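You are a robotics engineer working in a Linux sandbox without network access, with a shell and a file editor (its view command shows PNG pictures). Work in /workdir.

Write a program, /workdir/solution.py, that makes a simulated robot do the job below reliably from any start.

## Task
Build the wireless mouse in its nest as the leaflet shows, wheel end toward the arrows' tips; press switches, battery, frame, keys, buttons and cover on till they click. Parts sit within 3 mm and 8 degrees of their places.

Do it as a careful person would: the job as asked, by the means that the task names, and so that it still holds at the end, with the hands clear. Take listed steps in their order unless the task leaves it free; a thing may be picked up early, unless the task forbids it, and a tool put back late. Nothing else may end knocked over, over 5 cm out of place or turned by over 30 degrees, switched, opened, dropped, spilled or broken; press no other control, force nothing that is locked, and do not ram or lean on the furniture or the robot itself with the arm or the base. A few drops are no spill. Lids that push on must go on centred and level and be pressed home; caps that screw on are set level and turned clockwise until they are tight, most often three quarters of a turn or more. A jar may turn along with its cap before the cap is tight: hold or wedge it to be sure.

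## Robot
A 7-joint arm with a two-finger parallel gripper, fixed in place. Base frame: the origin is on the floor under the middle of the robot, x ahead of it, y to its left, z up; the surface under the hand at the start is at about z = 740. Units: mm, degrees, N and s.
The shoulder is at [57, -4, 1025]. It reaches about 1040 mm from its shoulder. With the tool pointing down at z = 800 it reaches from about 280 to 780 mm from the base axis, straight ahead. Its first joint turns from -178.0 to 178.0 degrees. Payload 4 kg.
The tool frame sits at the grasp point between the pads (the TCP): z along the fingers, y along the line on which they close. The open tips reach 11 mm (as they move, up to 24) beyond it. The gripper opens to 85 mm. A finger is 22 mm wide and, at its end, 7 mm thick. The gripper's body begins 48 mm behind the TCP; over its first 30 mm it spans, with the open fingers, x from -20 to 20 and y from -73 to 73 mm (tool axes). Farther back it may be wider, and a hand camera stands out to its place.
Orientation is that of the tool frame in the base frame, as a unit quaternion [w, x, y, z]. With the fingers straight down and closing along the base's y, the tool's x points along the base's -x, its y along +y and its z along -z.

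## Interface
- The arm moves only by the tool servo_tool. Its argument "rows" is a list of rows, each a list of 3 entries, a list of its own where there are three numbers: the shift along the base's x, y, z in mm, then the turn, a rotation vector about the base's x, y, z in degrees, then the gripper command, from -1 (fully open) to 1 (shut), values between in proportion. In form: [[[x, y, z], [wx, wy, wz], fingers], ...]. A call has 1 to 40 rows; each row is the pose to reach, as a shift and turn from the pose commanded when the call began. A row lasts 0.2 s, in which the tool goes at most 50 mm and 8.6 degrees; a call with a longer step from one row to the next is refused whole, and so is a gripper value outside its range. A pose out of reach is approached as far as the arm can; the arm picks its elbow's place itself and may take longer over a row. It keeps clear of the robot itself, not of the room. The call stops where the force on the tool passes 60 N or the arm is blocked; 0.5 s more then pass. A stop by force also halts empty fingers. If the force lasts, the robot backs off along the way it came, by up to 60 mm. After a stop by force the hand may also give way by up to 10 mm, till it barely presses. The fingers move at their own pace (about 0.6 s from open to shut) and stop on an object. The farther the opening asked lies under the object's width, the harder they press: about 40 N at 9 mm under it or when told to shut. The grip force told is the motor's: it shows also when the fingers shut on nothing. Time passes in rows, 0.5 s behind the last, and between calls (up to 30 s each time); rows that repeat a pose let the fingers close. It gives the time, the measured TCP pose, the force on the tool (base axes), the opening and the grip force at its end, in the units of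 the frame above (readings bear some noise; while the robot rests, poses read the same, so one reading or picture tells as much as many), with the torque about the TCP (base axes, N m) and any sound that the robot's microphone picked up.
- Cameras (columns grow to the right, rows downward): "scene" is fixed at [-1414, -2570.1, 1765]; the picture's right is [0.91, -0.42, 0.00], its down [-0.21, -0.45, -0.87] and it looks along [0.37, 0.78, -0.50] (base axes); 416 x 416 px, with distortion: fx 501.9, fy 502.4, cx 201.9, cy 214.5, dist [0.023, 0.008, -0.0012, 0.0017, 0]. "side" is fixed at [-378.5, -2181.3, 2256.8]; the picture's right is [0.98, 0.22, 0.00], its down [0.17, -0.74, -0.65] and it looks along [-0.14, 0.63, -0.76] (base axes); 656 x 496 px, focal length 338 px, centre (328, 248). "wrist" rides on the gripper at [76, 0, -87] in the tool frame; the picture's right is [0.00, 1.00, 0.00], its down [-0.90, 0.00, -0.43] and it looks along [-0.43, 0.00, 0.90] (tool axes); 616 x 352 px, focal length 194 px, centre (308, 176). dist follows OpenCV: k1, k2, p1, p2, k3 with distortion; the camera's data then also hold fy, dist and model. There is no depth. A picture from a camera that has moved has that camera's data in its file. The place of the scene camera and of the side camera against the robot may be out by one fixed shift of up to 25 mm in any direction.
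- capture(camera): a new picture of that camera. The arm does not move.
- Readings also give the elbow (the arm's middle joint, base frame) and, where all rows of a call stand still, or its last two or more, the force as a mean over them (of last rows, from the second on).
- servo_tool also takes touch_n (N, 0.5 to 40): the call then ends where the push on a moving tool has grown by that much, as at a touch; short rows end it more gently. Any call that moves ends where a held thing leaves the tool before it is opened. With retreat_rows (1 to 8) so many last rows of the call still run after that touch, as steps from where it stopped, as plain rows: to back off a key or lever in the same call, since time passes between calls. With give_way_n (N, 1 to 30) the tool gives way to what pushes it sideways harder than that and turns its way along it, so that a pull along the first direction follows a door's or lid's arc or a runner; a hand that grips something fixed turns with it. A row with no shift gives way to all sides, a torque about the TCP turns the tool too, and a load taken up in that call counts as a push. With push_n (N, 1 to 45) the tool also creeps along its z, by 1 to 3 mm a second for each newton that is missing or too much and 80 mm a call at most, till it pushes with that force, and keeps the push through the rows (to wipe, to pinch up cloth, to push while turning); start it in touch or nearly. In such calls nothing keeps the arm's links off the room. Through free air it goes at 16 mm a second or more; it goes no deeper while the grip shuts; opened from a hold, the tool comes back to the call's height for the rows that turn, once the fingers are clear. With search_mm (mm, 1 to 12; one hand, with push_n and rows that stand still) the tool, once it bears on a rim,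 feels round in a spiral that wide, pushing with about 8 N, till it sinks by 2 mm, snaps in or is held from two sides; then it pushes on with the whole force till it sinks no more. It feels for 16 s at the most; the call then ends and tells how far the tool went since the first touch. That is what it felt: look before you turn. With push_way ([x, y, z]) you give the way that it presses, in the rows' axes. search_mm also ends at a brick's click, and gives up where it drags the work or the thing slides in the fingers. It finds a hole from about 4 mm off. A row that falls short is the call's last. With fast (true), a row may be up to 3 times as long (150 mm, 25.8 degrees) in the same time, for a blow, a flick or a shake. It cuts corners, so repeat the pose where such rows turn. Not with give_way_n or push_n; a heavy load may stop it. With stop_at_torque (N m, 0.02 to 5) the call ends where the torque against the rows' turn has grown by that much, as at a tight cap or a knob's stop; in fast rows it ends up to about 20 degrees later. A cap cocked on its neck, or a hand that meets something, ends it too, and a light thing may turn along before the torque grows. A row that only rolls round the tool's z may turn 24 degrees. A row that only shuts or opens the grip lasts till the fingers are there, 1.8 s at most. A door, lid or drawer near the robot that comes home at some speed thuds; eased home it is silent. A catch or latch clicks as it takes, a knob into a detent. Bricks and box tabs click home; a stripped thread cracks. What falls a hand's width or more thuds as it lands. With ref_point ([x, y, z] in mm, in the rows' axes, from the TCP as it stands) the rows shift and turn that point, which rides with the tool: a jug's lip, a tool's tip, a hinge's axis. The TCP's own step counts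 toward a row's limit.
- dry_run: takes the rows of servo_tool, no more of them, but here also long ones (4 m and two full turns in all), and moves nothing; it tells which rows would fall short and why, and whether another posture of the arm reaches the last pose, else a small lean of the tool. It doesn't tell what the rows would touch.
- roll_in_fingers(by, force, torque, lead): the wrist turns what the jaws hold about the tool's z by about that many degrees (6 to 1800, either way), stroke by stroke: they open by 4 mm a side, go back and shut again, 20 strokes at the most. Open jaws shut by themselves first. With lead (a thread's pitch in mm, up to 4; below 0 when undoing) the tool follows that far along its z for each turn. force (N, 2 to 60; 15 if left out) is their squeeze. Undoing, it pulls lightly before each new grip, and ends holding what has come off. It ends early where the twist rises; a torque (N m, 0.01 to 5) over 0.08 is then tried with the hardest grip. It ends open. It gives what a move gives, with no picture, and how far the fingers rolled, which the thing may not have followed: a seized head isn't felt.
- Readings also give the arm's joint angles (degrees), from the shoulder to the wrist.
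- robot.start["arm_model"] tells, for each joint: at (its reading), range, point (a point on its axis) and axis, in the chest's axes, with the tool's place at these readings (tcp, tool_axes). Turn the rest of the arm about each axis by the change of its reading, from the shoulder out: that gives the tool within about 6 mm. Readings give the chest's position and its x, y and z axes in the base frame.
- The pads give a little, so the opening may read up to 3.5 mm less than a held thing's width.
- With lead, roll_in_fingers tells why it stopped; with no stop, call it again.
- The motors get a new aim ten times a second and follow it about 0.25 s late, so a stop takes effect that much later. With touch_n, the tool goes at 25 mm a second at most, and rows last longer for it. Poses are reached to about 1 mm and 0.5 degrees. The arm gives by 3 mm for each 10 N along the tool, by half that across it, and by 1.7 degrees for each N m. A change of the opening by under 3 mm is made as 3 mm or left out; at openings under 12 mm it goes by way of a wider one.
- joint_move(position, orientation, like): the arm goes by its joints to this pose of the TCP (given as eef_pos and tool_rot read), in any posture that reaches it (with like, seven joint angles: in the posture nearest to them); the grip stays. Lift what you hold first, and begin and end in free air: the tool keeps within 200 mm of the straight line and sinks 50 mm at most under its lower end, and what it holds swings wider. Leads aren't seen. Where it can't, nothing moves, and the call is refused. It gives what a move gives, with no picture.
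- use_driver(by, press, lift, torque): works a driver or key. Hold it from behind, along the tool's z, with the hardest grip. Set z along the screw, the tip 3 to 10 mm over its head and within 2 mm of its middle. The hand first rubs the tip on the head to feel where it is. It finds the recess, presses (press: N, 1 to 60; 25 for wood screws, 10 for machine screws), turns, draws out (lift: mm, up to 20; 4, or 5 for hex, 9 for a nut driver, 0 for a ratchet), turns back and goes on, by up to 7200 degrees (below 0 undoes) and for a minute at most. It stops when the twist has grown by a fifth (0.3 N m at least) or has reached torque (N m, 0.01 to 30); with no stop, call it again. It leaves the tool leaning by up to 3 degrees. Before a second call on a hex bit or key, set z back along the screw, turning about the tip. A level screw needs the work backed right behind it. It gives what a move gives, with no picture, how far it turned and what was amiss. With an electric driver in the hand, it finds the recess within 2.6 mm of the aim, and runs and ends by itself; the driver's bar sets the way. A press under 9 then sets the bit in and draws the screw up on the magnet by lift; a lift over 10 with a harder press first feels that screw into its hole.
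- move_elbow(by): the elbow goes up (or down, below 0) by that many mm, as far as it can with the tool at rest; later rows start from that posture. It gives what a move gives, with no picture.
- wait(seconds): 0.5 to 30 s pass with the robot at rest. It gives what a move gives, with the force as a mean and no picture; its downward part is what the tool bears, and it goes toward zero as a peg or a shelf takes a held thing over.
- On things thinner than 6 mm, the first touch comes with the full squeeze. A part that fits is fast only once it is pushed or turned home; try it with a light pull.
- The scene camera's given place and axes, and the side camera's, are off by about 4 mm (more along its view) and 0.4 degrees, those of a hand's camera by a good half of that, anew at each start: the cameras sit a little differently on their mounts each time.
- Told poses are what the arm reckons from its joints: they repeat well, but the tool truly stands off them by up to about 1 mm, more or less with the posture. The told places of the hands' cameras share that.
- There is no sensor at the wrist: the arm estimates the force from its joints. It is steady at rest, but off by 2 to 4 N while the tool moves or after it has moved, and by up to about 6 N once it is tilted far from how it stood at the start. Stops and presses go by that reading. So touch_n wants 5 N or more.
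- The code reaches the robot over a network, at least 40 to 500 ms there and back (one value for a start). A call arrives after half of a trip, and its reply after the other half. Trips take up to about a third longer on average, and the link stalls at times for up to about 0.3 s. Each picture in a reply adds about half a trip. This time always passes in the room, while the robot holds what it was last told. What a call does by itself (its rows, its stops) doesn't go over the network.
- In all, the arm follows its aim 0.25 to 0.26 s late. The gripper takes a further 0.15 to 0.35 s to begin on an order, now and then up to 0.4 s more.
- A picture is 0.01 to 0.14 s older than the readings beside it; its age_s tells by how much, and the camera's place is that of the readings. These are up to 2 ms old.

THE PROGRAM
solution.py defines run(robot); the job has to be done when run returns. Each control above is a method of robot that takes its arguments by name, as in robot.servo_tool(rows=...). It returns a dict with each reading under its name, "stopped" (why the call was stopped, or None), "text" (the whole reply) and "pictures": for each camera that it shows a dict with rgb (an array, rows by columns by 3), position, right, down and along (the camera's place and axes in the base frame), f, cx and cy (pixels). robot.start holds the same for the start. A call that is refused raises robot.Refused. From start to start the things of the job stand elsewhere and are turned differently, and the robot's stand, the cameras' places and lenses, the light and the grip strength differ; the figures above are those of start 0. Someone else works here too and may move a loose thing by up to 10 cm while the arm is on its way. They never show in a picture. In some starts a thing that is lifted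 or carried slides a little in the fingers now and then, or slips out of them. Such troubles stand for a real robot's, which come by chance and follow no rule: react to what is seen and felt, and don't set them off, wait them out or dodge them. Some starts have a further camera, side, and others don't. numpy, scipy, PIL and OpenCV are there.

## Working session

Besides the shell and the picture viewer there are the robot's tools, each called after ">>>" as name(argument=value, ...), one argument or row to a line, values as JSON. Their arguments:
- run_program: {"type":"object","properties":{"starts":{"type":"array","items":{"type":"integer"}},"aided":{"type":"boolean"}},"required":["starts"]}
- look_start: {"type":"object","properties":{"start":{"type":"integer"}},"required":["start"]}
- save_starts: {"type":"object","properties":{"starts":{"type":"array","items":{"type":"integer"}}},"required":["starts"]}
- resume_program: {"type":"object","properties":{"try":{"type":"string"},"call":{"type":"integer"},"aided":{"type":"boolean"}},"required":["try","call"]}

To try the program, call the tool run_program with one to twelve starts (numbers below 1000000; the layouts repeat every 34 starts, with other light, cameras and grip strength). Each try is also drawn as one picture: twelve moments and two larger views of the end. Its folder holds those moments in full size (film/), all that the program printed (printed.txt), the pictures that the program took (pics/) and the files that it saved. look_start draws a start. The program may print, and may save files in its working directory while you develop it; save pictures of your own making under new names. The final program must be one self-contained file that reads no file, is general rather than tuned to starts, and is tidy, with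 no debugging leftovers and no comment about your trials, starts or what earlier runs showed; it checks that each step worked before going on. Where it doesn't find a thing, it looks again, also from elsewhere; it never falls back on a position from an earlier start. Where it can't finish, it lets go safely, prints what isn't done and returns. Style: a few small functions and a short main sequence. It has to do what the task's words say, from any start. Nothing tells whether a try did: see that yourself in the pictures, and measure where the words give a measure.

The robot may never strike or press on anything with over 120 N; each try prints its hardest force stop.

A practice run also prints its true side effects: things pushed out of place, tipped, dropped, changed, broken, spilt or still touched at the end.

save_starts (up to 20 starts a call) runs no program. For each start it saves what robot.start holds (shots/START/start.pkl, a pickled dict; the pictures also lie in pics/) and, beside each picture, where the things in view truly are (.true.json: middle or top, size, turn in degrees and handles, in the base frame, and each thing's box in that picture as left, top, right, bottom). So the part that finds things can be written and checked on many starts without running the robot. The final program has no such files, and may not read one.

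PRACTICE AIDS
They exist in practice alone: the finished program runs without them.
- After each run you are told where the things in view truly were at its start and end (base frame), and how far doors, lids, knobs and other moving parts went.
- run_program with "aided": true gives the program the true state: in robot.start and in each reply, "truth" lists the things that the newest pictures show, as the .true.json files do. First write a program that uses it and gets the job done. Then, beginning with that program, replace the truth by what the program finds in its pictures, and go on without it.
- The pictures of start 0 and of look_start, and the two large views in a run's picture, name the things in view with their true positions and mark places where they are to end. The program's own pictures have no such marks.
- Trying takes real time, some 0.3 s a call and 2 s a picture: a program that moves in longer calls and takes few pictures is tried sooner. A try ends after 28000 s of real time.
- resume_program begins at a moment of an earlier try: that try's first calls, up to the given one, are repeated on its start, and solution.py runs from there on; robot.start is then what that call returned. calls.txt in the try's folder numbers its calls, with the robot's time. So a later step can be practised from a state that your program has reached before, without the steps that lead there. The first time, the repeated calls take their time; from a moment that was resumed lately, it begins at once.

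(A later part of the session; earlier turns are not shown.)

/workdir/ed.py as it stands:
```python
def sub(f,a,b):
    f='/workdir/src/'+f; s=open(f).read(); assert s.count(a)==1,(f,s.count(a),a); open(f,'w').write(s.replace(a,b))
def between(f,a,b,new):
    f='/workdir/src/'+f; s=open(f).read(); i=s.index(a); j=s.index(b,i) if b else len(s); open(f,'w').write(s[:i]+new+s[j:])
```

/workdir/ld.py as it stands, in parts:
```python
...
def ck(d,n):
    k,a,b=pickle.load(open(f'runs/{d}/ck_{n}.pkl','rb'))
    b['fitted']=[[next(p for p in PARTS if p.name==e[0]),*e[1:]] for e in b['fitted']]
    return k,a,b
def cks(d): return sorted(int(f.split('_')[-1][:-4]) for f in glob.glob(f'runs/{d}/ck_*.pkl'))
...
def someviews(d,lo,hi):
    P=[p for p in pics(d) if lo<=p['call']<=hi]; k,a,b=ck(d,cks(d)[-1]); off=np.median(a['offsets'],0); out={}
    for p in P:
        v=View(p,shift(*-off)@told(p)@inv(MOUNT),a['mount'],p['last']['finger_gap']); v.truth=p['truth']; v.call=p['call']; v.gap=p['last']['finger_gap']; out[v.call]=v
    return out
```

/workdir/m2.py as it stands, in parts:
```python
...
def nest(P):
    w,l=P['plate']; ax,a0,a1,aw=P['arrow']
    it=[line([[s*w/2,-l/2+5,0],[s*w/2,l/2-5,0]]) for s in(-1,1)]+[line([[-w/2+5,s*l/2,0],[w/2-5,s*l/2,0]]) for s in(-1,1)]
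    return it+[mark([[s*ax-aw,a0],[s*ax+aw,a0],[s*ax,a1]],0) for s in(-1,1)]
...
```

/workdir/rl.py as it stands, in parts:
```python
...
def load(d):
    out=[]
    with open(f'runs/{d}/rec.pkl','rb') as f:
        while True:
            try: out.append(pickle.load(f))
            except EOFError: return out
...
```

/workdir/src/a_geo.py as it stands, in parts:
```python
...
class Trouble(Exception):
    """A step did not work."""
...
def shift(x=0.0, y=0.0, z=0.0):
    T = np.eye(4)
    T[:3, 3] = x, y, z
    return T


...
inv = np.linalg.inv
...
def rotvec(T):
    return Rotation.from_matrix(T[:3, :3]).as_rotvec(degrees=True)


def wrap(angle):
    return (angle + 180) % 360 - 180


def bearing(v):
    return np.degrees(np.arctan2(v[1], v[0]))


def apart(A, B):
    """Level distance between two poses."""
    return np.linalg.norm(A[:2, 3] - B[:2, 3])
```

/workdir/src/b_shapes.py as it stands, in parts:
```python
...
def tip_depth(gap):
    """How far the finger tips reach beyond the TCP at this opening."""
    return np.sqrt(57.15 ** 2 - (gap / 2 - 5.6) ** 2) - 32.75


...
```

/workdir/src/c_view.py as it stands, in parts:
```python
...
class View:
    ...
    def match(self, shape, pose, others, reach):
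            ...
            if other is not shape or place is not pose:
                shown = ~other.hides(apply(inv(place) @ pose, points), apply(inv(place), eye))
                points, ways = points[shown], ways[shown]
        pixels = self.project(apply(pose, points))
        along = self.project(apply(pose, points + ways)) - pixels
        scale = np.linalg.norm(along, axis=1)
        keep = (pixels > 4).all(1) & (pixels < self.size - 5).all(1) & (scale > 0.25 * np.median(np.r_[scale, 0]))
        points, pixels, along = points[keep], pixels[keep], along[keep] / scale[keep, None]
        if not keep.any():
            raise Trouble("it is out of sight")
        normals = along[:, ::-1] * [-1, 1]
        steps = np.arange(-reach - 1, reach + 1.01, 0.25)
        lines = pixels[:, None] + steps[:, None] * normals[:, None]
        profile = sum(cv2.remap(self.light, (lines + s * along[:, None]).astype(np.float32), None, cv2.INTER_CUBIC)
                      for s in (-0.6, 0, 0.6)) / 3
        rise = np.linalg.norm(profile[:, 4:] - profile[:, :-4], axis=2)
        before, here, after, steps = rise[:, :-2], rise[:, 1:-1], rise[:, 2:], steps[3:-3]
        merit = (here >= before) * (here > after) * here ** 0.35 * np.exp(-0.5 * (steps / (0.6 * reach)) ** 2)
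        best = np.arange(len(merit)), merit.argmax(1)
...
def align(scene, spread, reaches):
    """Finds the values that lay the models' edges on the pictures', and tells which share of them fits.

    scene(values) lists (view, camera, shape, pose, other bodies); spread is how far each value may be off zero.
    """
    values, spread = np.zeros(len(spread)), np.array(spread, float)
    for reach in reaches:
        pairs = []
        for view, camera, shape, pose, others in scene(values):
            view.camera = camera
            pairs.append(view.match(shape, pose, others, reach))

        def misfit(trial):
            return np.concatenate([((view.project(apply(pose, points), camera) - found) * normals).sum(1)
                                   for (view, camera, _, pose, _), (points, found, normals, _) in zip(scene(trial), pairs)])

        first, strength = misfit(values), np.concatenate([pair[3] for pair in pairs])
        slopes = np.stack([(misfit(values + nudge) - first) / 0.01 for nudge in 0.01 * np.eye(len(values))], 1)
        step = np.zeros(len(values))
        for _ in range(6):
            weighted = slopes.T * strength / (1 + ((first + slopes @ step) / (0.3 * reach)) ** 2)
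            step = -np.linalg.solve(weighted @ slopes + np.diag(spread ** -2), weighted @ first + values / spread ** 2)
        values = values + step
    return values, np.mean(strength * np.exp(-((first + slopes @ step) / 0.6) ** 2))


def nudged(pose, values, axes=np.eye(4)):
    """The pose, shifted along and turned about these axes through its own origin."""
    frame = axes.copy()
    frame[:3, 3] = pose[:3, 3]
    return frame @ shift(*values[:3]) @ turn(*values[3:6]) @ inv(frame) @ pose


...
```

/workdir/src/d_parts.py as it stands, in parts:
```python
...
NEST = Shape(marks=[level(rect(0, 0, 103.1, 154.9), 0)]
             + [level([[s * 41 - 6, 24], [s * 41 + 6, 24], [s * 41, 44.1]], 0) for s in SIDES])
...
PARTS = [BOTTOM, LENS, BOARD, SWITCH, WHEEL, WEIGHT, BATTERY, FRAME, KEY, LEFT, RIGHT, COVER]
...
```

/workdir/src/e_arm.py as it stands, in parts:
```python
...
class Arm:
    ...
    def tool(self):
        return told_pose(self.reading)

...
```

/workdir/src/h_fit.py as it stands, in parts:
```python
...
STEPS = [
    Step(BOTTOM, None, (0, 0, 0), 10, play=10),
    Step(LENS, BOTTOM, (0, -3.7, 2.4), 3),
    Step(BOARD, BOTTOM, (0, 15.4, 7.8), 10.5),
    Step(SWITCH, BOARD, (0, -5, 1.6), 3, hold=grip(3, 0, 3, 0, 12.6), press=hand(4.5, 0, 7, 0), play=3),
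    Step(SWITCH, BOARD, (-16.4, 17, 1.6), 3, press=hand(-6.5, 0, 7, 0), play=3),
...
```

```bash
cd /workdir; cat runs/023_start9/out.txt | cut -c1-210 | head -150; ls runs/023_start9
```

```text
    swing [0.1, 17.2, 0.5, 86.9, -0.3, 75.8, 0.3] None
calib [ 2.31 -3.39  0.11  0.    0.    0.41 -1.6   2.14  6.29  0.03  0.03 -0.03] 0.86 [584.44  30.01 750.31]
== bottom call 42
  examine bottom [107.71  54.98   0.82   0.97   0.57] {'bottom': 0.42} [549.35 142.43 740.31] -120.3 T[ 1.1 -0.4  0.3] y-0 t0 z[740.0, 758.0]
  grasp skew 0 play 12 crowd 0 [506.23 -46.94   0.  ]
  grip 57.6 57.6 [0.13 0.02 0.4 ] hover 0.44 [-0.38  0.17 -0.7 ]
  held [ 0.09 -0.07  0.04] [-0.09  0.16  0.04] 0.53 57.6 z 762.66 T[ 1.2 -0.3  1.7] y-0 t0 z[761.0, 779.0]
  held [ 0.1  -0.07  0.09] [-0.02  0.08  0.13] 0.55 57.6 z 773.79 T[1.2 0.2 0.8] y-0 t0 z[773.0, 791.0]
  DEPTH [-0.31  0.6   2.35]
  SEAT [-0.1  -1.27  0.  ] 0.27 0.41 T[-1.2  0.1 -0.7] y0 t1 z[750.0, 770.0]
== lens call 61
  examine lens [19.89 14.28  0.73  0.94  1.25] {'lens': 0.68} [371.95 195.76 740.31] -166.19 T[-0.1  0.8  0.6] y-0 t0 z[740.0, 753.0]
  grasp skew 0 play 12 crowd 0 [368.28 -18.3   -0.  ]
  grip 8.0 7.4 [ 0.18  0.47 -0.15] hover 0.57 [ 0.22 -0.01  0.23]
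  held [-0.26 -0.01  0.  ] [ 0.02 -0.02 -1.16] 0.67 8.0 z 762.02 T[-0.1 -0.5 -0.7] y1 t4 z[762.0, 776.0]
  held [0.09 0.04 0.  ] [ 0.02 -0.02 -0.9 ] 0.58 8.0 z 769.31 T[-0.3  1.  -0.4] y-178 t4 z[769.0, 783.0]
  base bottom [-0.71  0.34  0.  ] -0.12 0.44 in nest [-0.81 -0.94  0.  ] 0.14
  DEPTH [ 0.06  0.61 -0.74]
  SEAT [0.23 1.02 0.  ] -1.47 0.74 T[-0.2  0.6 -0. ] y-179 t0 z[752.0, 765.0]
== board call 79
  examine board [71.3  61.61  0.82  0.87  1.39] {'board': 0.7} [613.39 251.91 752.32] -85.94 T[0.3 0.9 0.5] y0 t0 z[752.0, 761.0]
  grasp skew 0 play 12 crowd 0 [ 609.53 -112.08   -0.  ]
  grip 14.1 13.8 [ 0.3   0.52 -0.04] hover 0.63 [ 0.08 -0.41  0.47]
  held [ 0.3  -0.01 -0.04] [ 0.07 -0.03 -0.03] 0.6 14.1 z 773.51 T[0.5 0.2 0.7] y0 t0 z[774.0, 783.0]
  held [ 0.12 -0.   -0.06] [-0.1  -0.04  0.31] 0.59 14.1 z 783.35 T[ 0.3 -0.6  0.6] y-0 t0 z[783.0, 793.0]
  base bottom [ 0.61 -0.18 -0.  ] -0.53 0.46 in nest [-0.19 -1.12  0.  ] -0.38
  DEPTH [-0.04  0.81 -0.17]
  SEAT [-0.38  0.91  0.  ] 0.38 0.64 T[0.5 0.5 0.3] y0 t0 z[758.0, 767.0]
== switch call 99
  examine switch [14.82  9.97  2.12  0.86  0.58] {'switch': 0.85} [456.15  18.52 743.26] -120.42 T[0.4 0.5 0.3] y-0 t90 z[740.0, 746.0]
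  white [ 0.   -0.02]
  white [ 0.82 -0.02]
  grasp skew 0 play 12 crowd 0 [ 389.9  -121.56   -0.  ]
  grip 12.8 12.6 [ 0.17 -0.11  0.46] hover 0.92 [-0.05 -0.14  0.17]
  held [-0.11 -0.03  0.  ] [-0.   -0.01  0.01] 0.76 12.8 z 764.61 T[ 0.7  0.8 -0.4] y-19 t90 z[762.0, 768.0]
  spot [ 476.   -344.    740.31] 25 68
    swing [-87.9, 55.8, -30.0, 134.5, 42.0, -53.5, 23.6] None
  held [-0.02 -0.01  0.  ] [ 0.   -0.01 -0.17] 0.82 12.8 z 766.73 T[ 1.   0.2 -0. ] y-180 t22 z[766.0, 775.0]
    swing [-33.3, 35.3, 11.4, 92.2, -8.3, 53.3, 7.3] None
  examine switch [14.7   8.61  1.72  0.86  0.63] {'switch': 0.64} [ 473.64 -344.34  740.31] -14.64 T[ 0.6 -0.3 -0.2] y179 t0 z[740.0, 747.0]
  white [0.78 0.  ]
  grasp skew 0 play 12 crowd 0 [540.92  25.    -0.  ]
  grip 12.8 12.6 [ 0.02 -0.04  0.54] hover 0.91 [-0.04 -0.04 -0.05]
  held [-0.61 -0.13  0.  ] [-0.01  0.    0.01] 0.77 12.8 z 762.24 T[-0.1  0.1 -0.3] y179 t0 z[763.0, 770.0]
  held [ 0.07 -0.    0.  ] [-0.    0.01  0.  ] 0.62 12.8 z 776.63 T[ 0.6  0.4 -0.9] y179 t0 z[777.0, 784.0]
  base board [0.08 0.04 0.  ] 0.11 0.72 in nest [-0.39 15.23  7.8 ] 0.1
  DEPTH [-0.16 -0.13  1.95]
  SEAT [-0.49  0.11 -0.  ] 0.89 0.72 T[-0.2  0.9 -0.8] y-179 t0 z[761.0, 768.0]
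    servo [32] [ 0.5  0.2 28.5] stopped in row 23: the force on the tool chan [-1.4, -1.1, 3.2] 0.0 [('heard', 'snap')]
  TOP 1.06 [ 1.41 -0.2  -0.44] CLICK
  SEAT [0.25 0.67 0.  ] -0.05 0.86 T[0.3 0.1 0.2] y-180 t0 z[760.0, 767.0]
== switch call 149
  examine switch [14.88  9.76  2.04  0.85  0.59] {'switch': 0.84} [455.6  234.62 743.26] -2.56 T[0.1 0.5 0.3] y-4 t90 z[740.0, 746.0]
  white [0.22 0.  ]
  grasp skew 0 play 12 crowd 0 [470.45 -32.4    0.  ]
  grip 12.8 12.6 [ 0.17 -0.35 -0.06] hover 0.89 [ 0.14 -0.03  0.14]
  held [-0.77  0.03  0.  ] [-0.    0.02  0.31] 0.68 12.8 z 765.11 T[-0.6  0.  -0.9] y-80 t90 z[763.0, 769.0]
  spot [572.   168.   740.31] -25 68
    swing [62.9, 52.3, 25.7, 136.1, -42.8, -56.5, -19.6] None
  held [-0.03 -0.05  0.  ] [ 0.    0.02 -0.33] 0.72 12.8 z 766.55 T[ 1.1  0.7 -1.2] y180 t22 z[766.0, 775.0]
    swing [25.8, 35.2, 11.1, 92.1, -7.9, 53.5, 6.9] None
  examine switch [15.12  8.77  1.71  0.87  0.67] {'switch': 0.65} [569.86 167.97 740.31] -186.91 T[-0.1 -0.  -0.2] y0 t0 z[740.0, 747.0]
  white [0.92 0.  ]
  grasp skew 0 play 12 crowd 0 [536.82 -25.14  -0.  ]
  grip 13.1 12.6 [0.09 0.46 0.27] hover 0.86 [0.18 0.01 0.18]
  held [-0.37  0.01  0.  ] [ 0.   -0.   -0.24] 0.64 13.1 z 761.51 T[-0.   0.4 -1. ] y-4 t4 z[762.0, 770.0]
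  held [-0.02 -0.01 -0.  ] [-0.    0.   -0.14] 0.58 13.1 z 776.52 T[ 0.   0.7 -1. ] y177 t4 z[777.0, 785.0]
  base board [0.2  0.43 0.  ] 0.13 0.59 in nest [-0.18 15.66  7.8 ] 0.23
  DEPTH [-0.4   0.42 -0.18]
  SEAT [-0.32 -0.56 -0.  ] 1.27 0.9 T[ 0.5  1.  -0.8] y-179 t0 z[761.0, 768.0]
    servo [32] [ 0.5 -0.1 28.3] stopped in row 22: the force on the tool chan [0.4, 0.5, 3.0] 0.0 [('heard', 'snap')]
  TOP 1.16 [ 1.11 -0.1  -0.54] CLICK
  SEAT [ 0.13 -0.61 -0.  ] 1.09 0.82 T[0.4 0.6 0.2] y179 t0 z[760.0, 767.0]
== switch call 199
  examine switch [14.9   9.93  1.95  0.87  0.64] {'switch': 0.78} [638.33 355.35 743.26] -42.04 T[-0.1  0.   0.3] y-1 t90 z[740.0, 746.0]
  white [0.31 0.  ]
  grasp skew 0 play 12 crowd 0 [682.41 -72.6    0.  ]
  grip 12.8 12.6 [0.51 0.15 0.13] hover 0.9 [ 0.06  0.13 -0.06]
  held [-0.53  0.14 -0.  ] [0.   0.02 0.48] 0.69 12.8 z 765.03 T[ 0.2  0.7 -1. ] y-151 t90 z[762.0, 769.0]
  spot [524.   280.   740.31] 25 68
    swing [-17.2, 55.5, -30.3, 133.9, 42.3, -52.5, 23.0] None
  held [-0.05  0.1   0.  ] [0.   0.02 0.23] 0.83 12.8 z 766.32 T[ 0.9  0.4 -0.4] y180 t21 z[765.0, 774.0]
    swing [37.5, 35.5, 11.9, 91.5, -8.8, 53.8, 7.9] None
  examine switch [14.86  8.85  1.69  0.88  0.7 ] {'switch': 0.62} [523.16 278.53 740.31] -124.32 T[ 0.2  0.5 -0.2] y-0 t0 z[740.0, 747.0]
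  white [0.97 0.  ]
  grasp skew 0 play 12 crowd 0 [540.46  24.66  -0.  ]
  grip 12.8 12.6 [ 0.16  0.86 -0.34] hover 0.91 [0.21 0.15 0.27]
  held [-0.66 -0.09  0.  ] [-0.01  0.   -0.23] 0.82 12.8 z 762.56 T[ 0.1 -0.1 -0.9] y0 t1 z[763.0, 770.0]
  held [ 0.05 -0.09  0.  ] [-0.01  0.01 -0.02] 0.71 12.8 z 776.58 T[ 0.2  0.8 -0.9] y-180 t0 z[777.0, 784.0]
  base board [ 0.16 -0.81  0.  ] 0.34 0.66 in nest [-0.02 14.85  7.8 ] 0.57
  DEPTH [-0.21  0.69  0.22]
  SEAT [ 0.36 -0.52  0.  ] -0.24 0.87 T[-0.   0.5 -0.8] y-180 t0 z[761.0, 768.0]
    servo [32] [ 0.7 -0.1 28.9] stopped in row 23: the force on the tool chan [-0.1, 0.1, 2.6] 0.0 [('heard', 'snap')]
  TOP 0.76 [ 1.26 -0.43 -0.34] CLICK
  SEAT [0.79 0.49 0.  ] -1.4 0.85 T[-0.   0.1  0.2] y-180 t0 z[760.0, 767.0]
== wheel call 248
  examine wheel [44.64 44.6   0.82  0.86  1.35] {'wheel': 0.57} [463.96 333.04 758.91] -106.8 T[-0.   0.   0.9] y-90 t90 z[743.0, 773.0]
  grasp skew 0 play 12 crowd 0 [523.54 -56.31   0.  ]
  grip 7.0 6.8 [ 0.18 -0.03 -0.46] hover 0.7 [ 0.71 -0.4   0.51]
  held [ 0.1  -0.02 -0.  ] [-0.    0.    0.02] 0.61 7.0 z 780.55 T[0.6 0.5 0.5] y-91 t90 z[765.0, 796.0]
  held [-0.1  -0.02  0.  ] [-0.   -0.    0.42] 0.42 7.0 z 794.53 T[ 0.3 -0.1  0.5] y-92 t90 z[779.0, 809.0]
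  base bottom [ 0.29  0.04 -0.  ] -0.1 0.39 in nest [ 0.1  -1.08  0.  ] -0.48
  DEPTH [0.33 0.43 0.79]
  SEAT [ 0.53 -0.52 -0.  ] 0.59 0.62 T[-1.9 -0.9  0.8] y-90 t90 z[751.0, 781.0]
== weight call 275
  examine weight [10.92 10.57  1.01  0.37  1.18] {'weight': 0.48} [706.91 153.83 740.31] 42.0 T[0.9 0.8 0.2] y-73 t0 z[740.0, 754.0]
  grasp skew 0 play 12 crowd 0 [667.95  -1.37   0.  ]
  grip 9.9 9.8 [0.34 0.16 0.43] hover 0.61 [ 0.05 -0.08  0.14]
  held [-0.61 -0.04  0.  ] [-0.01  0.03 -0.01] 0.46 9.9 z 761.69 T[ 0.   0.1 -0.4] y-73 t0 z[762.0, 776.0]
  held [0.44 0.22 0.  ] [ 0.02 -0.03 -0.04] 0.47 9.9 z 771.8 T[-0.2  0.  -0.3] y-102 t0 z[772.0, 786.0]
  base bottom [-0.39  0.14  0.  ] -0.26 0.42 in nest [-0.29 -0.94  0.  ] -0.74
  DEPTH [ 0.5   0.19 -0.55]
  SEAT [0.49 0.55 0.  ] -0.33 0.59 T[ 0.1 -0.8  0.6] y-103 t0 z[752.0, 766.0]
== weight call 293
  examine weight [10.7   9.98  0.98  0.35  1.04] {'weight': 0.36} [ 544.44 -220.02  740.31] 6.0 T[ 0.4 -0.   0.2] y-95 t0 z[740.0, 754.0]
  examine weight [10.67 10.11  0.97  0.36  1.  ] {'weight': 0.53} [ 545.12 -220.64  740.31] 42.05 T[ 1.1 -0.6  0.2] y-59 t0 z[740.0, 754.0]
  grasp skew 0 play 12 crowd 0 [535.92   6.47  -0.  ]
  grip 9.9 9.8 [ 0.15 -0.36  0.4 ] hover 0.67 [-0.22  0.07 -0.09]
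  held [-0.54  0.01  0.  ] [ 0.01  0.04 -0.02] 0.42 9.9 z 761.88 T[ 0.  -0.4 -0.2] y-58 t1 z[761.0, 776.0]
  held [0.03 0.18 0.  ] [ 0.04  0.01 -0.02] 0.45 9.9 z 771.61 T[0.  0.1 0.5] y-119 t1 z[771.0, 785.0]
  base bottom [-0.05  0.83  0.  ] 0.8 0.46 in nest [-0.33 -0.1   0.  ] 0.06
  DEPTH [ 0.3   0.19 -0.01]
  SEAT [1.08 0.31 0.  ] -0.52 0.53 T[ 0.6 -0.8  0.6] y-119 t0 z[752.0, 766.0]
== weight call 347
  examine weight [10.59 10.48  0.99  0.37  1.03] {'weight': 0.46} [ 628.14 -245.67  740.31] 35.92 T[ 1.1 -0.7  0.2] y50 t0 z[740.0, 754.0]
  grasp skew 0 play 12 crowd 0 [621.98  -0.69  -0.  ]
  grip 9.9 9.8 [0.16 0.22 0.07] hover 0.71 [-0.08  0.08 -0.02]
  held [0.07 0.45 0.  ] [ 0.08 -0.01 -0.1 ] 0.56 9.9 z 762.39 T[-0.  -0.8  0.3] y50 t1 z[762.0, 776.0]
  held [-0.11 -0.04  0.  ] [ 0.03 -0.   -0.01] 0.56 9.9 z 771.09 T[-0.6 -0.5 -0. ] y-10 t0 z[771.0, 785.0]
  base bottom [0.28 1.23 0.  ] -0.13 0.46 in nest [-0.06  1.13  0.  ] -0.08
  DEPTH [-0.16 -0.33  0.11]
  SEAT [0.36 0.02 0.  ] -0.14 0.57 T[ 0.5 -0.3  0.6] y-9 t0 z[752.0, 766.0]
== battery call 369
  examine battery [38.63 15.78  0.55  1.42  0.86] {'battery': 0.86} [ 442.98 -147.48  740.31] -225.92 T[-0.  -0.5  0.6] y0 t0 z[740.0, 753.0]
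  grasp skew 0 play 12 crowd 0 [410.39  65.14  -0.  ]
  grip 35.8 35.2 [ 0.23 -0.14 -0.11] hover 0.67 [0.29 0.31 0.53]
  held [-0.36  0.01 -0.  ] [-0.   -0.01 -0.07] 0.76 35.8 z 761.74 T[ 0.4  0.1 -1. ] y0 t1 z[762.0, 775.0]
  held [ 0.04 -0.03 -0.01] [-0.01  0.01  0.18] 0.75 35.8 z 778.83 T[-0.7  0.3 -0.9] y-180 t0 z[779.0, 792.0]
  base bottom [-0.22  0.53  0.  ] -0.08 0.46 in nest [-0.27  1.66  0.  ] -0.15
  DEPTH [-0.    0.34  3.99]
  SEAT [ 0.39 -0.73  0.  ] -0.46 0.56 T[-0.1 -0.1 -3. ] y179 t9 z[755.0, 770.0]
  TOP 4.56 [1.99 0.19 4.76] NOCLICK
  SEAT [ 0.56 -1.41  0.  ] 0.91 0.45 T[-0.8 -0.2 -1. ] y-179 t0 z[754.0, 767.0]
== frame call 398
  examine frame [116.12  61.43   0.76   0.98   1.01] {'frame': 0.71} [524.14 -66.44 740.31] 72.88 T[0.5 0.5 0. ] y-0 t0 z[740.0, 755.0]
  grasp skew 0 play 12 crowd 0 [471.84 171.09   0.  ]
  grip 57.6 57.6 [-0.   -0.29  0.28] hover 0.68 [-0.18  0.19  0.07]
  held [ 0.21 -0.04 -0.05] [-0.01 -0.28  0.12] 0.53 57.6 z 761.64 T[0.8 0.3 0.3] y-0 t0 z[761.0, 777.0]
  held [-0.2   0.05  0.02] [0.01 0.1  0.02] 0.58 57.6 z 794.41 T[-0.3 -0.   0.1] y0 t0 z[794.0, 810.0]
  base bottom [ 0.39 -0.32  0.  ] 0.03 0.79 in nest [0.12 1.34 0.  ] -0.12
calls.txt
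ck_149.pkl
ck_199.pkl
ck_248.pkl
ck_275.pkl
ck_293.pkl
ck_347.pkl
ck_369.pkl
ck_398.pkl
ck_42.pkl
ck_457.pkl
ck_507.pkl
ck_554.pkl
ck_588.pkl
ck_61.pkl
ck_621.pkl
ck_79.pkl
ck_99.pkl
film
film.png
out.txt
pics
printed.txt
rec.pkl
solution.py
```

View /workdir/runs/023_start9/film.png

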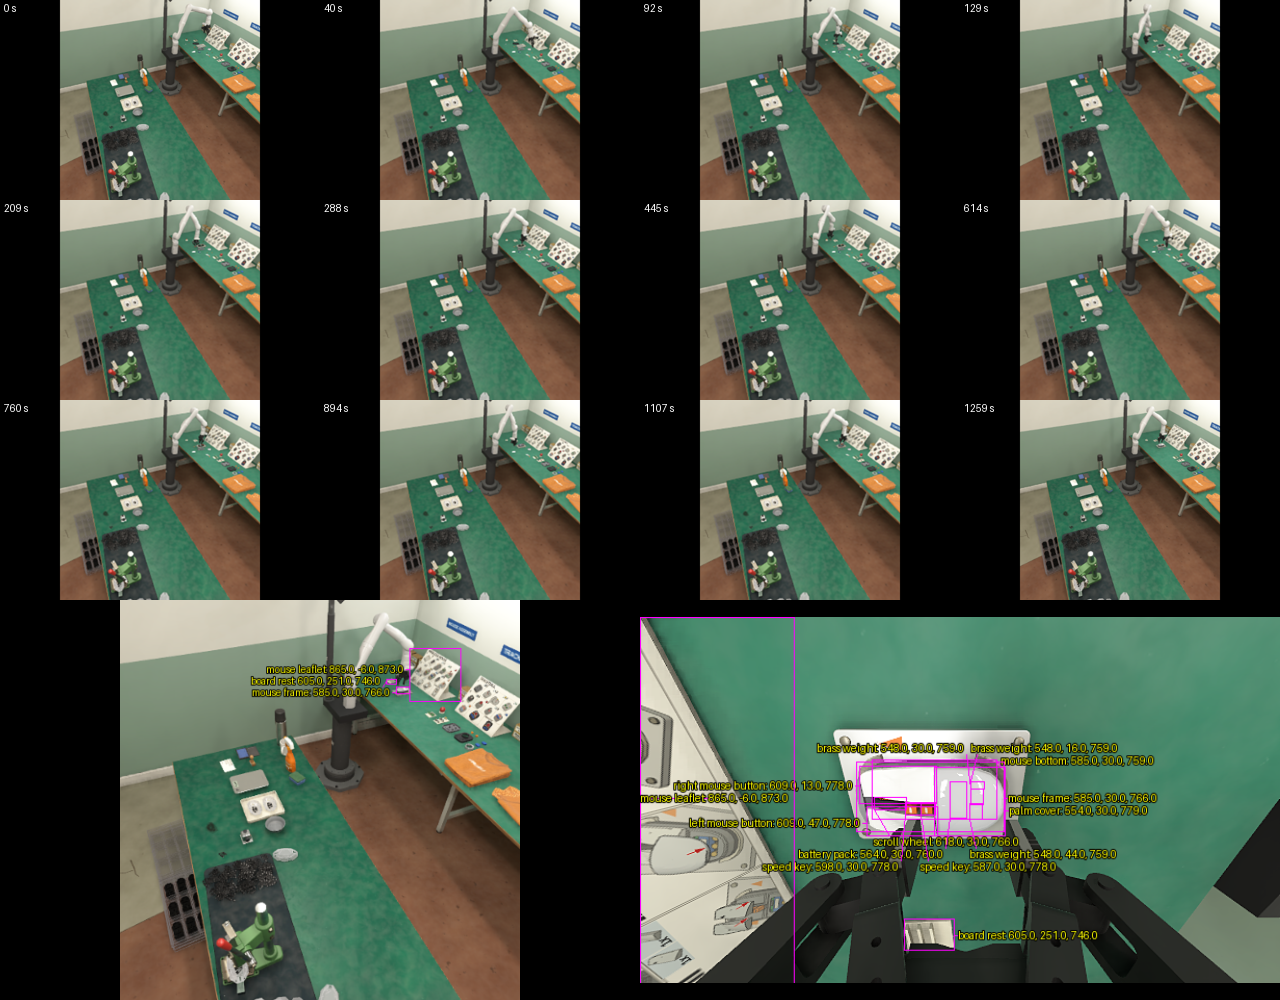

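```bash
cd /workdir; cat runs/023_start9/out.txt | cut -c1-210 | tail -n +150; cat runs/023_start9/printed.txt | head
```

```text
  base bottom [ 0.39 -0.32  0.  ] 0.03 0.79 in nest [0.12 1.34 0.  ] -0.12
  DEPTH [ 0.02 -0.49  1.67]
  SEAT [-0.26  0.74  0.  ] -0.44 0.5 T[ 1.2  0.1 -1.5] y-0 t0 z[759.0, 775.0]
    servo [32] [-0.2 -0.3 28.7] stopped in row 22: the force on the tool chan [-0.1, -0.2, 0.5] 0.0 [('heard', 'snap')]
  TOP 1.86 [0.72 0.21 0.56] CLICK
  SEAT [ 0.02 -0.85  0.  ] -0.31 0.66 T[-0.4 -0.1 -0.5] y-0 t0 z[758.0, 774.0]
== key call 457
  examine key [17.81 11.66  1.39  0.48  1.04] {'key': 0.87} [469.75  53.68 743.66] -154.65 T[-0.1 -0.6  0.7] y-1 t90 z[740.0, 747.0]
  white [ 0.   -0.04]
  white [ 0.35 -0.04]
  grasp skew 0 play 12 crowd 0 [ 395.65 -161.29  -12.  ]
  grip 9.3 8.6 [ 0.28 -0.11  0.13] hover 0.89 [-0.27 -0.23  0.28]
  held [-0.29 -0.13  0.  ] [-0.02 -0.02 -0.74] 0.78 9.3 z 765.05 T[0.7 0.1 0. ] y132 t90 z[762.0, 769.0]
  spot [588.   152.   740.31] -25 68
    swing [57.3, 50.8, 21.3, 134.7, -45.2, -57.6, -15.0] None
  held [-0.04 -0.06  0.  ] [-0.01  0.01 -0.22] 0.71 9.0 z 765.26 T[ 0.6  0.8 -0.3] y-179 t10 z[764.0, 781.0]
    swing [23.6, 35.9, 10.8, 90.8, -8.0, 54.0, 7.0] None
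  examine key [12.03 10.53  1.27  0.61  1.  ] {'key': 0.54} [587.23 152.02 740.31] -11.26 T[ 0.2  0.  -0.1] y178 t0 z[740.0, 755.0]
  white [0.76 0.  ]
  grasp skew 0 play 12 crowd 0 [546.2   63.17  -0.  ]
  grip 7.0 6.7 [-0.51 -0.18  0.47] hover 0.81 [-0.1   0.1   0.13]
  held [-0.04 -0.11  0.  ] [ 0.03 -0.03 -0.74] 0.61 7.0 z 761.26 T[ 0.6 -0.3 -0.2] y-179 t2 z[761.0, 777.0]
  held [-0.38  0.02  0.  ] [ 0.03 -0.03  0.2 ] 0.71 7.0 z 788.08 T[-0.1 -0.4 -0.4] y-179 t2 z[788.0, 804.0]
  base frame [-0.08 -0.18  0.  ] -0.1 0.69 in nest [0.05 0.31 7.5 ] -0.53
  DEPTH [ 0.09 -0.22  0.87]
  SEAT [-0.04 -0.18 -0.  ] -0.42 0.79 T[-0.1 -0.1 -1.3] y-180 t0 z[771.0, 787.0]
    servo [6] [0.74 0.21 6.76] stopped in row 10: the force on the tool chan [1.3, -0.3, -0.1] 0.0 [('heard', 'snap')]
  TOP 0.76 [0.54 0.31 0.26] CLICK
  SEAT [ 0.02  0.37 -0.  ] -1.13 0.81 T[ 0.4 -0.2 -0.3] y179 t0 z[770.0, 786.0]
== key call 507
  examine key [17.55 11.63  1.31  0.52  0.99] {'key': 0.89} [ 518.29 -319.8   743.66] -54.17 T[0.7 0.1 0.7] y8 t90 z[740.0, 747.0]
  white [-0.  0.]
  white [-0.   -0.04]
  white [ 0.2  -0.04]
  grasp skew 0 play 12 crowd 0 [576.37 -18.65 -12.  ]
  grip 9.3 8.6 [-0.34 -0.16 -0.27] hover 0.89 [-0.05 -0.07  0.06]
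  held [-1.3  -0.02  0.  ] [0.   0.02 0.06] 0.65 9.3 z 766.6 T[-0.1  0.1 -0.4] y-96 t90 z[764.0, 771.0]
  spot [ 588.   -152.    740.31] 25 68
    swing [-62.9, 54.5, -28.4, 133.2, 43.6, -53.4, 20.7] None
  held [0.   0.06 0.  ] [ 0.01  0.02 -0.52] 0.68 9.0 z 765.65 T[ 1.1  0.1 -0.9] y-179 t10 z[765.0, 782.0]
    swing [-8.0, 36.2, 14.4, 90.5, -10.2, 54.4, 8.5] None
  examine key [11.67 10.3   1.2   0.61  0.95] {'key': 0.67} [ 585.6  -152.85  740.31] -168.79 T[ 0.6  0.1 -0.1] y3 t0 z[740.0, 755.0]
  white [0.68 0.  ]
  grasp skew 0 play 12 crowd 0 [544.86 -63.09  -0.  ]
  grip 7.0 6.7 [ 0.14  0.18 -0.23] hover 0.73 [-0.04 -0.11  0.14]
  held [-0.12  0.02  0.  ] [0.01 0.02 0.18] 0.71 7.0 z 761.87 T[ 0.7 -0.1 -0.6] y0 t0 z[762.0, 777.0]
  held [-0.01  0.02  0.  ] [-0.01 -0.01  0.32] 0.69 7.0 z 788.0 T[ 0.5  0.4 -0.4] y0 t0 z[788.0, 803.0]
  base frame [-0.14  0.21  0.  ] -0.01 0.58 in nest [-0.09  0.53  7.5 ] -0.54
    servo [6] [-0.16 -0.31  4.16] stopped in row 11: the force on the tool chan [0.8, -1.3, -0.1] 7.0 [('heard', 'snap')]
  DEPTH [ 0.39 -0.16  0.16]
  SEAT [ 0.   -0.21 -0.  ] -0.63 0.74 T[-0.2  0.1 -0.3] y-1 t0 z[770.0, 786.0]
== left button call 554
  examine left button [56.39 23.29  0.8   0.94  1.67] {'left button': 0.8, 'right button': 0.49} [360.18 -97.73 740.31] 73.73 T[ 0.3 -0.6  0.2] y-0 t0 z[740.0, 756.0]
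  grasp skew 0 play 12 crowd 0 [315.69  91.76  -0.  ]
  grip 55.7 55.6 [ 0.21 -0.3   0.71] hover 0.89 [0.09 0.61 0.73]
  held [-0.03  0.03 -0.02] [ 0.01 -0.09  0.15] 0.8 55.7 z 760.33 T[ 0.6 -0.6 -0.8] y0 t0 z[761.0, 777.0]
  held [ 0.03 -0.01 -0.02] [ 0.04 -0.1  -0.06] 0.8 55.7 z 793.68 T[ 0.1 -0.3 -0.4] y-0 t0 z[794.0, 810.0]
  base frame [ 0.12 -0.19  0.  ] 0.2 0.62 in nest [0.03 0.34 7.5 ] -0.33
  DEPTH [-0.    0.24  3.4 ]
  SEAT [-0.91  0.11  0.  ] -0.09 0.63 T[-0.4  0.7 -1.7] y1 t0 z[771.0, 787.0]
    servo [32] [ 0.   0.2 28.7] stopped in row 23: the force on the tool chan [-0.6, 0.4, 5.3] 0.0 [('heard', 'snap')]
  TOP 4.46 [-0.07  0.07  3.16] CLICK
  SEAT [-0.37 -0.05  0.  ] -0.03 0.75 T[-0.5  0.2 -0.7] y1 t0 z[770.0, 786.0]
== right button call 588
  examine right button [55.2  24.48  0.79  0.95  1.66] {'left button': 0.57, 'right button': 0.96} [ 523.34 -271.61  740.31] 28.86 T[ 0.2 -0.7  0.2] y-0 t0 z[740.0, 756.0]
  grasp skew 0 play 12 crowd 0 [537.08  59.24  -0.  ]
  grip 55.7 55.6 [-0.38 -0.24 -0.05] hover 0.7 [ 0.13  0.07 -0.02]
  held [-0.01 -0.14  0.  ] [-0.1  -0.01  0.18] 0.64 55.7 z 762.37 T[-0.1  0.5 -0.7] y-0 t0 z[763.0, 779.0]
  held [ 0.06 -0.01  0.02] [-0.06 -0.   -0.48] 0.62 55.7 z 792.84 T[ 0.2  0.1 -0.3] y0 t0 z[793.0, 809.0]
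  base frame [-0.34 -0.17  0.  ] 0.02 0.68 in nest [-0.31  0.17  7.5 ] -0.31
  DEPTH [ 0.34 -0.18  4.1 ]
  SEAT [-0.6  -0.03  0.  ] 0.09 0.6 T[ 0.2  0.9 -1.7] y-0 t0 z[771.0, 787.0]
    servo [6] [ 0.76 -0.18  9.26] stopped in row 7: the force on the tool chang [-0.5, -0.2, 0.7] 0.0 [('heard', 'snap')]
  TOP 3.26 [ 0.96 -0.08  2.76] CLICK
  SEAT [-0.26 -0.03  0.  ] 0.77 0.7 T[ 0.2  0.5 -0.7] y-0 t0 z[770.0, 786.0]
== cover call 621
  examine cover [54.47 50.11  0.77  0.96  1.59] {'cover': 0.92} [ 654.05 -121.4   740.31] -138.66 T[ 0.2 -0.5  0.6] y0 t0 z[740.0, 757.0]
  grasp skew 0 play 12 crowd 0 [616.75 -36.38  -0.  ]
  grip 57.9 58 [-0.01 -0.43  0.16] hover 0.81 [-0.19 -0.06 -0.04]
  held [-0.34  0.13  0.02] [ 0.04 -0.   -0.29] 0.72 57.9 z 761.77 T[ 0.2 -0.8  0.1] y1 t0 z[761.0, 779.0]
  held [-0.04  0.02  0.03] [ 0.   -0.02  0.04] 0.62 57.9 z 793.27 T[0.5 0.3 0.6] y1 t0 z[793.0, 810.0]
  base frame [-0.39  1.08  0.  ] 0.47 0.6 in nest [-0.69  1.25  7.5 ] 0.16
    servo [] [-0.08 -0.53  4.57]  [-3.3, -0.3, 8.2] 57.9 
  DEPTH [ 0.17 -0.39  2.38]
  SEAT [0.87 0.37 0.  ] -0.04 0.4 T[ 1.6 -0.3 -2.3] y-1 t0 z[771.0, 788.0]
    servo [32] [-0.5  0.3 28.6] stopped in row 19: the force on the tool chan [0.5, -0.4, 2.9] 0.0 [('heard', 'snap')]
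  TOP 1.96 [-0.4  -0.09  0.56] CLICK
  SEAT [ 0.82 -0.95  0.  ] 1.54 0.68 T[ 0.3 -0.2 -1.3] y2 t0 z[770.0, 787.0]
```

```bash
cd /workdir; python - <<'E'
from ed import *
sub('c_view.py','''        if not keep.any():
            raise Trouble("it is out of sight")
''','''        if not keep.any():
            return points, pixels, along, np.zeros(0)
''')
sub('c_view.py','''    return values, np.mean(strength * np.exp(-((first + slopes @ step) / 0.6) ** 2))''','''    return values, np.sum(strength * np.exp(-((first + slopes @ step) / 0.6) ** 2)) / max(len(strength), 10)''')
E
cat > c9.py <<'E'
from ld import *
PL={'bottom':[(0,0,0)],'lens':[(0,-3.5,2.4)],'board':[(0,15.5,7.8)],'switch':[(0,10.55,9.4),(-16.42,32.6,9.4),(16.42,32.6,9.4)],'wheel':[(0,33.5,16.2)],
'weight':[(-14,-37,2.4),(0,-37,2.4),(14,-37,2.4)],'battery':[(0,-21.6,2.4)],'frame':[(0,0,7.7)],'key':[(0,13.3,19.9),(0,2,19.9)],'left button':[(-17.05,23.8,19.5)],'right button':[(17.05,23.8,19.5)],'cover':[(0,-30.8,19.5)]}
ALL=[(p,shift(*q)) for p in PARTS for q in PL[p.name]]
for d in sys.argv[1:]:
    C=cks(d); L=load(d); print(d)
    for c0,c1 in zip(C,C[1:]):
        k,a,b=ck(d,c0)
        if k==0: continue
        # the view before the insertion: last capture with a part held, but one
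        caps=[i for i in range(c0,c1) if L[i][0]=='capture']
        V=someviews(d,c0,c1); nest=b['nest']
        near=[v for v in V.values() if apart(v.tool,nest)<55 and v.gap<STEPS[k].hold[1]+2]
        v=near[0]; held=ALL[k][0]
        hp=v.tool@shift(z=tip_depth(STEPS[k].hold[1]))@inv(STEPS[k].hold[0])
        res=[]
        for use in ('nest','parts','both','bottom'):
            def scene(x):
                P=nudged(nest,x); B=[(NEST,P)]+[(p.shape,P@T) for p,T in ALL[:k]]
                U=dict(nest=B[:1],parts=B[2:],both=B[:1]+B[2:],bottom=B[1:2])[use]
                return [(v,v.camera,s,T,B+[(held.shape,hp)]) for s,T in U]
            if use=='parts' and k<2: res.append('-'*24); continue
            x,s=align(scene,[1,1,.01,.01,.01,1],(2.5,2,1.5,1.25))
            r=inv(nest)@nudged(nest,x); res.append('%5.2f %5.2f %5.2f (%.2f)'%(r[0,3],r[1,3],rotvec(r)[2],s))
        print('%-8s h%4.0f'%(held.name[:8],wrap(bearing(v.tool[:,0])-bearing(nest[:,0]))),' | '.join(res))
E
python c9.py 023_start9 023_start2 023_start1
```

```text
023_start9
lens     h  -1  0.21 -0.46  0.14 (0.84) | ------------------------ |  0.21 -0.46  0.14 (0.84) | -0.80  0.17  0.15 (0.48)
board    h   0  0.56 -0.13  0.11 (0.83) | -0.47  0.49  0.55 (0.26) |  0.56 -0.10  0.10 (0.66) | -0.15  0.21 -0.37 (0.45)
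switch   h   0  0.55 -0.07  0.04 (0.83) | -0.38 -0.31  0.09 (0.59) |  0.37 -0.15  0.11 (0.54) | -0.19  0.02 -0.06 (0.41)
switch   h  -0  0.57 -0.14  0.01 (0.83) | -0.08  0.19  0.23 (0.51) |  0.25 -0.04  0.04 (0.53) | -0.22 -0.34 -0.41 (0.46)
switch   h  -0  0.68 -0.25  0.02 (0.76) |  0.09 -0.55  0.42 (0.57) |  0.34 -0.38  0.25 (0.59) | -0.19  0.41  0.17 (0.49)
wheel    h  90  0.18  0.28 -0.03 (0.86) |  0.26  0.23 -0.65 (0.60) |  0.27  0.27 -0.05 (0.70) |  0.14  1.07 -0.39 (0.51)
weight   h  -0  0.14 -0.41  0.12 (0.84) | -0.04 -0.45 -0.67 (0.54) |  0.12 -0.45  0.08 (0.62) | -0.29  0.06 -0.31 (0.40)
weight   h  -1  0.46 -0.32  0.16 (0.79) | -0.22 -0.31 -0.34 (0.54) |  0.23 -0.33  0.14 (0.56) | -0.34  0.06  0.22 (0.45)
weight   h   0  0.75 -0.50  0.25 (0.87) |  0.12 -0.60  0.02 (0.54) |  0.28 -0.48 -0.12 (0.58) | -0.10  1.18 -0.03 (0.42)
battery  h  90 -0.04  0.11  0.01 (0.89) | -0.15  0.66 -0.19 (0.57) | -0.09  0.27 -0.05 (0.61) | -0.29  0.01 -0.21 (0.48)
frame    h  90  0.09 -0.01  0.04 (0.88) | -0.09  0.72 -0.11 (0.64) |  0.09  0.03  0.06 (0.76) |  0.01 -0.20  0.04 (0.55)
key      h  89  0.14 -0.07  0.04 (0.87) |  0.05  0.21 -0.59 (0.51) |  0.13 -0.01 -0.01 (0.66) | -0.52  0.14  0.42 (0.33)
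key      h  90  0.07  0.11  0.04 (0.92) | -0.06  0.69 -0.54 (0.55) |  0.04  0.22 -0.04 (0.67) | -0.09 -0.11 -0.01 (0.75)
left but h  90 -0.09 -0.04  0.05 (0.89) | -0.14  0.38 -0.54 (0.57) | -0.10  0.08  0.00 (0.66) | -0.10 -0.32 -0.08 (0.69)
right bu h  -0  0.49 -0.25 -0.02 (0.83) |  0.03  0.28 -0.48 (0.59) |  0.26  0.08 -0.27 (0.56) |  0.02  0.45 -0.24 (0.77)
023_start2
lens     h   2 -0.05 -0.17  0.12 (0.86) | ------------------------ | -0.05 -0.17  0.12 (0.86) | -0.74  0.38  0.06 (0.54)
board    h   1  0.17 -0.07  0.04 (0.88) | -0.05  0.16  0.37 (0.33) |  0.16 -0.05  0.03 (0.74) | -0.48  0.27 -0.08 (0.52)
switch   h  -0  0.53 -0.23  0.06 (0.90) | -0.68  0.40  0.07 (0.62) |  0.48 -0.07  0.07 (0.53) | -0.39  0.22  0.15 (0.50)
switch   h   0  0.50 -0.02  0.14 (0.83) | -0.27  0.43  0.49 (0.56) |  0.25  0.21 -0.10 (0.50) | -0.28 -0.09 -0.20 (0.41)
switch   h   0  0.67  0.02  0.19 (0.79) | -0.13  0.13  0.33 (0.55) |  0.39  0.04  0.29 (0.57) | -0.37 -0.35 -0.04 (0.49)
wheel    h  90  0.06 -0.02  0.01 (0.90) |  0.79 -0.27 -0.37 (0.56) |  0.13 -0.07 -0.01 (0.63) |  0.20  0.46 -0.28 (0.55)
weight   h   0 -0.00 -0.26  0.07 (0.84) |  0.41  0.13 -0.49 (0.57) |  0.13 -0.08  0.05 (0.58) | -0.22  0.54 -0.16 (0.45)
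weight   h  -0  0.17 -0.12  0.01 (0.86) |  0.03  0.66 -0.69 (0.55) |  0.19  0.23 -0.05 (0.56) | -0.53  0.29 -0.24 (0.42)
weight   h  -0  0.76 -0.21 -0.01 (0.89) |  0.59  0.60 -0.51 (0.55) |  0.73  0.20 -0.11 (0.56) |  0.05  0.64 -0.31 (0.44)
battery  h  89  0.26  0.16 -0.00 (0.90) |  0.48  0.94 -0.59 (0.55) |  0.37  0.28  0.01 (0.55) |  0.04 -0.13 -0.08 (0.45)
frame    h  90  0.06  0.01 -0.03 (0.92) |  0.65  0.95  0.07 (0.56) |  0.06  0.03 -0.04 (0.75) |  0.01 -0.32  0.15 (0.54)
key      h  90 -0.06  0.42  0.02 (0.92) | -0.14  0.39 -0.01 (0.50) | -0.08  0.43  0.02 (0.70) |  0.44  0.35 -0.29 (0.58)
key      h  90  0.23  0.36  0.05 (0.90) |  0.11  0.93  0.05 (0.58) |  0.19  0.39  0.04 (0.67) |  0.26 -0.92 -0.17 (0.63)
left but h  90 -0.04  0.20  0.03 (0.94) | -0.23  0.27 -0.11 (0.52) | -0.11  0.21 -0.01 (0.69) |  0.05 -1.00 -0.26 (0.70)
right bu h  -0  0.27  0.05 -0.03 (0.88) | -0.12  0.42  0.07 (0.56) |  0.12  0.21 -0.09 (0.62) | -0.04  0.18 -0.32 (0.78)
023_start1
lens     h  -1  0.17  0.03  0.19 (0.76) | ------------------------ |  0.17  0.03  0.19 (0.76) | -0.33  0.31 -0.05 (0.67)
board    h  -0  0.01 -0.04  0.04 (0.73) |  0.55 -0.08  0.06 (0.35) |  0.02 -0.06  0.04 (0.62) | -0.44  0.30 -0.17 (0.62)
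switch   h  -0  0.33 -0.19  0.43 (0.73) | -1.12  0.47 -0.89 (0.62) | -0.10  0.31 -0.14 (0.64) | -0.97  0.39 -0.47 (0.63)
switch   h  -0  0.32 -0.01  0.14 (0.67) | -0.14  0.07  0.27 (0.63) | -0.10  0.13 -0.24 (0.65) | -0.44  0.29 -0.57 (0.53)
switch   h   0  0.30 -0.00  0.29 (0.65) | -0.81  0.02  0.55 (0.64) | -0.34  0.12 -0.02 (0.58) | -0.78  0.40  0.32 (0.58)
wheel    h  88 -0.05  0.21 -0.01 (0.80) |  0.40 -0.29 -0.41 (0.67) |  0.10  0.12  0.02 (0.64) |  0.36  0.50  0.05 (0.60)
weight   h  -0  0.21  0.34  0.27 (0.68) |  0.20  0.58 -0.71 (0.66) |  0.22  0.56  0.14 (0.63) |  0.00  0.69 -0.09 (0.56)
weight   h   0  0.24  0.37  0.22 (0.65) | -0.14  0.73 -0.65 (0.65) |  0.03  0.69 -0.13 (0.65) | -0.42  0.63 -0.38 (0.59)
weight   h  -0  0.01  0.32  0.08 (0.74) | -0.36  0.96 -0.37 (0.67) | -0.18  0.80 -0.11 (0.68) | -0.49  0.95 -0.72 (0.58)
battery  h  90 -0.06 -0.23 -0.01 (0.86) | -0.18  0.54 -0.65 (0.63) | -0.05 -0.17 -0.05 (0.67) | -0.45 -0.55 -0.42 (0.56)
frame    h  90  0.12  0.01  0.10 (0.87) |  0.17  0.74 -0.18 (0.69) |  0.15 -0.02  0.07 (0.78) | -0.08 -0.39 -0.09 (0.69)
```

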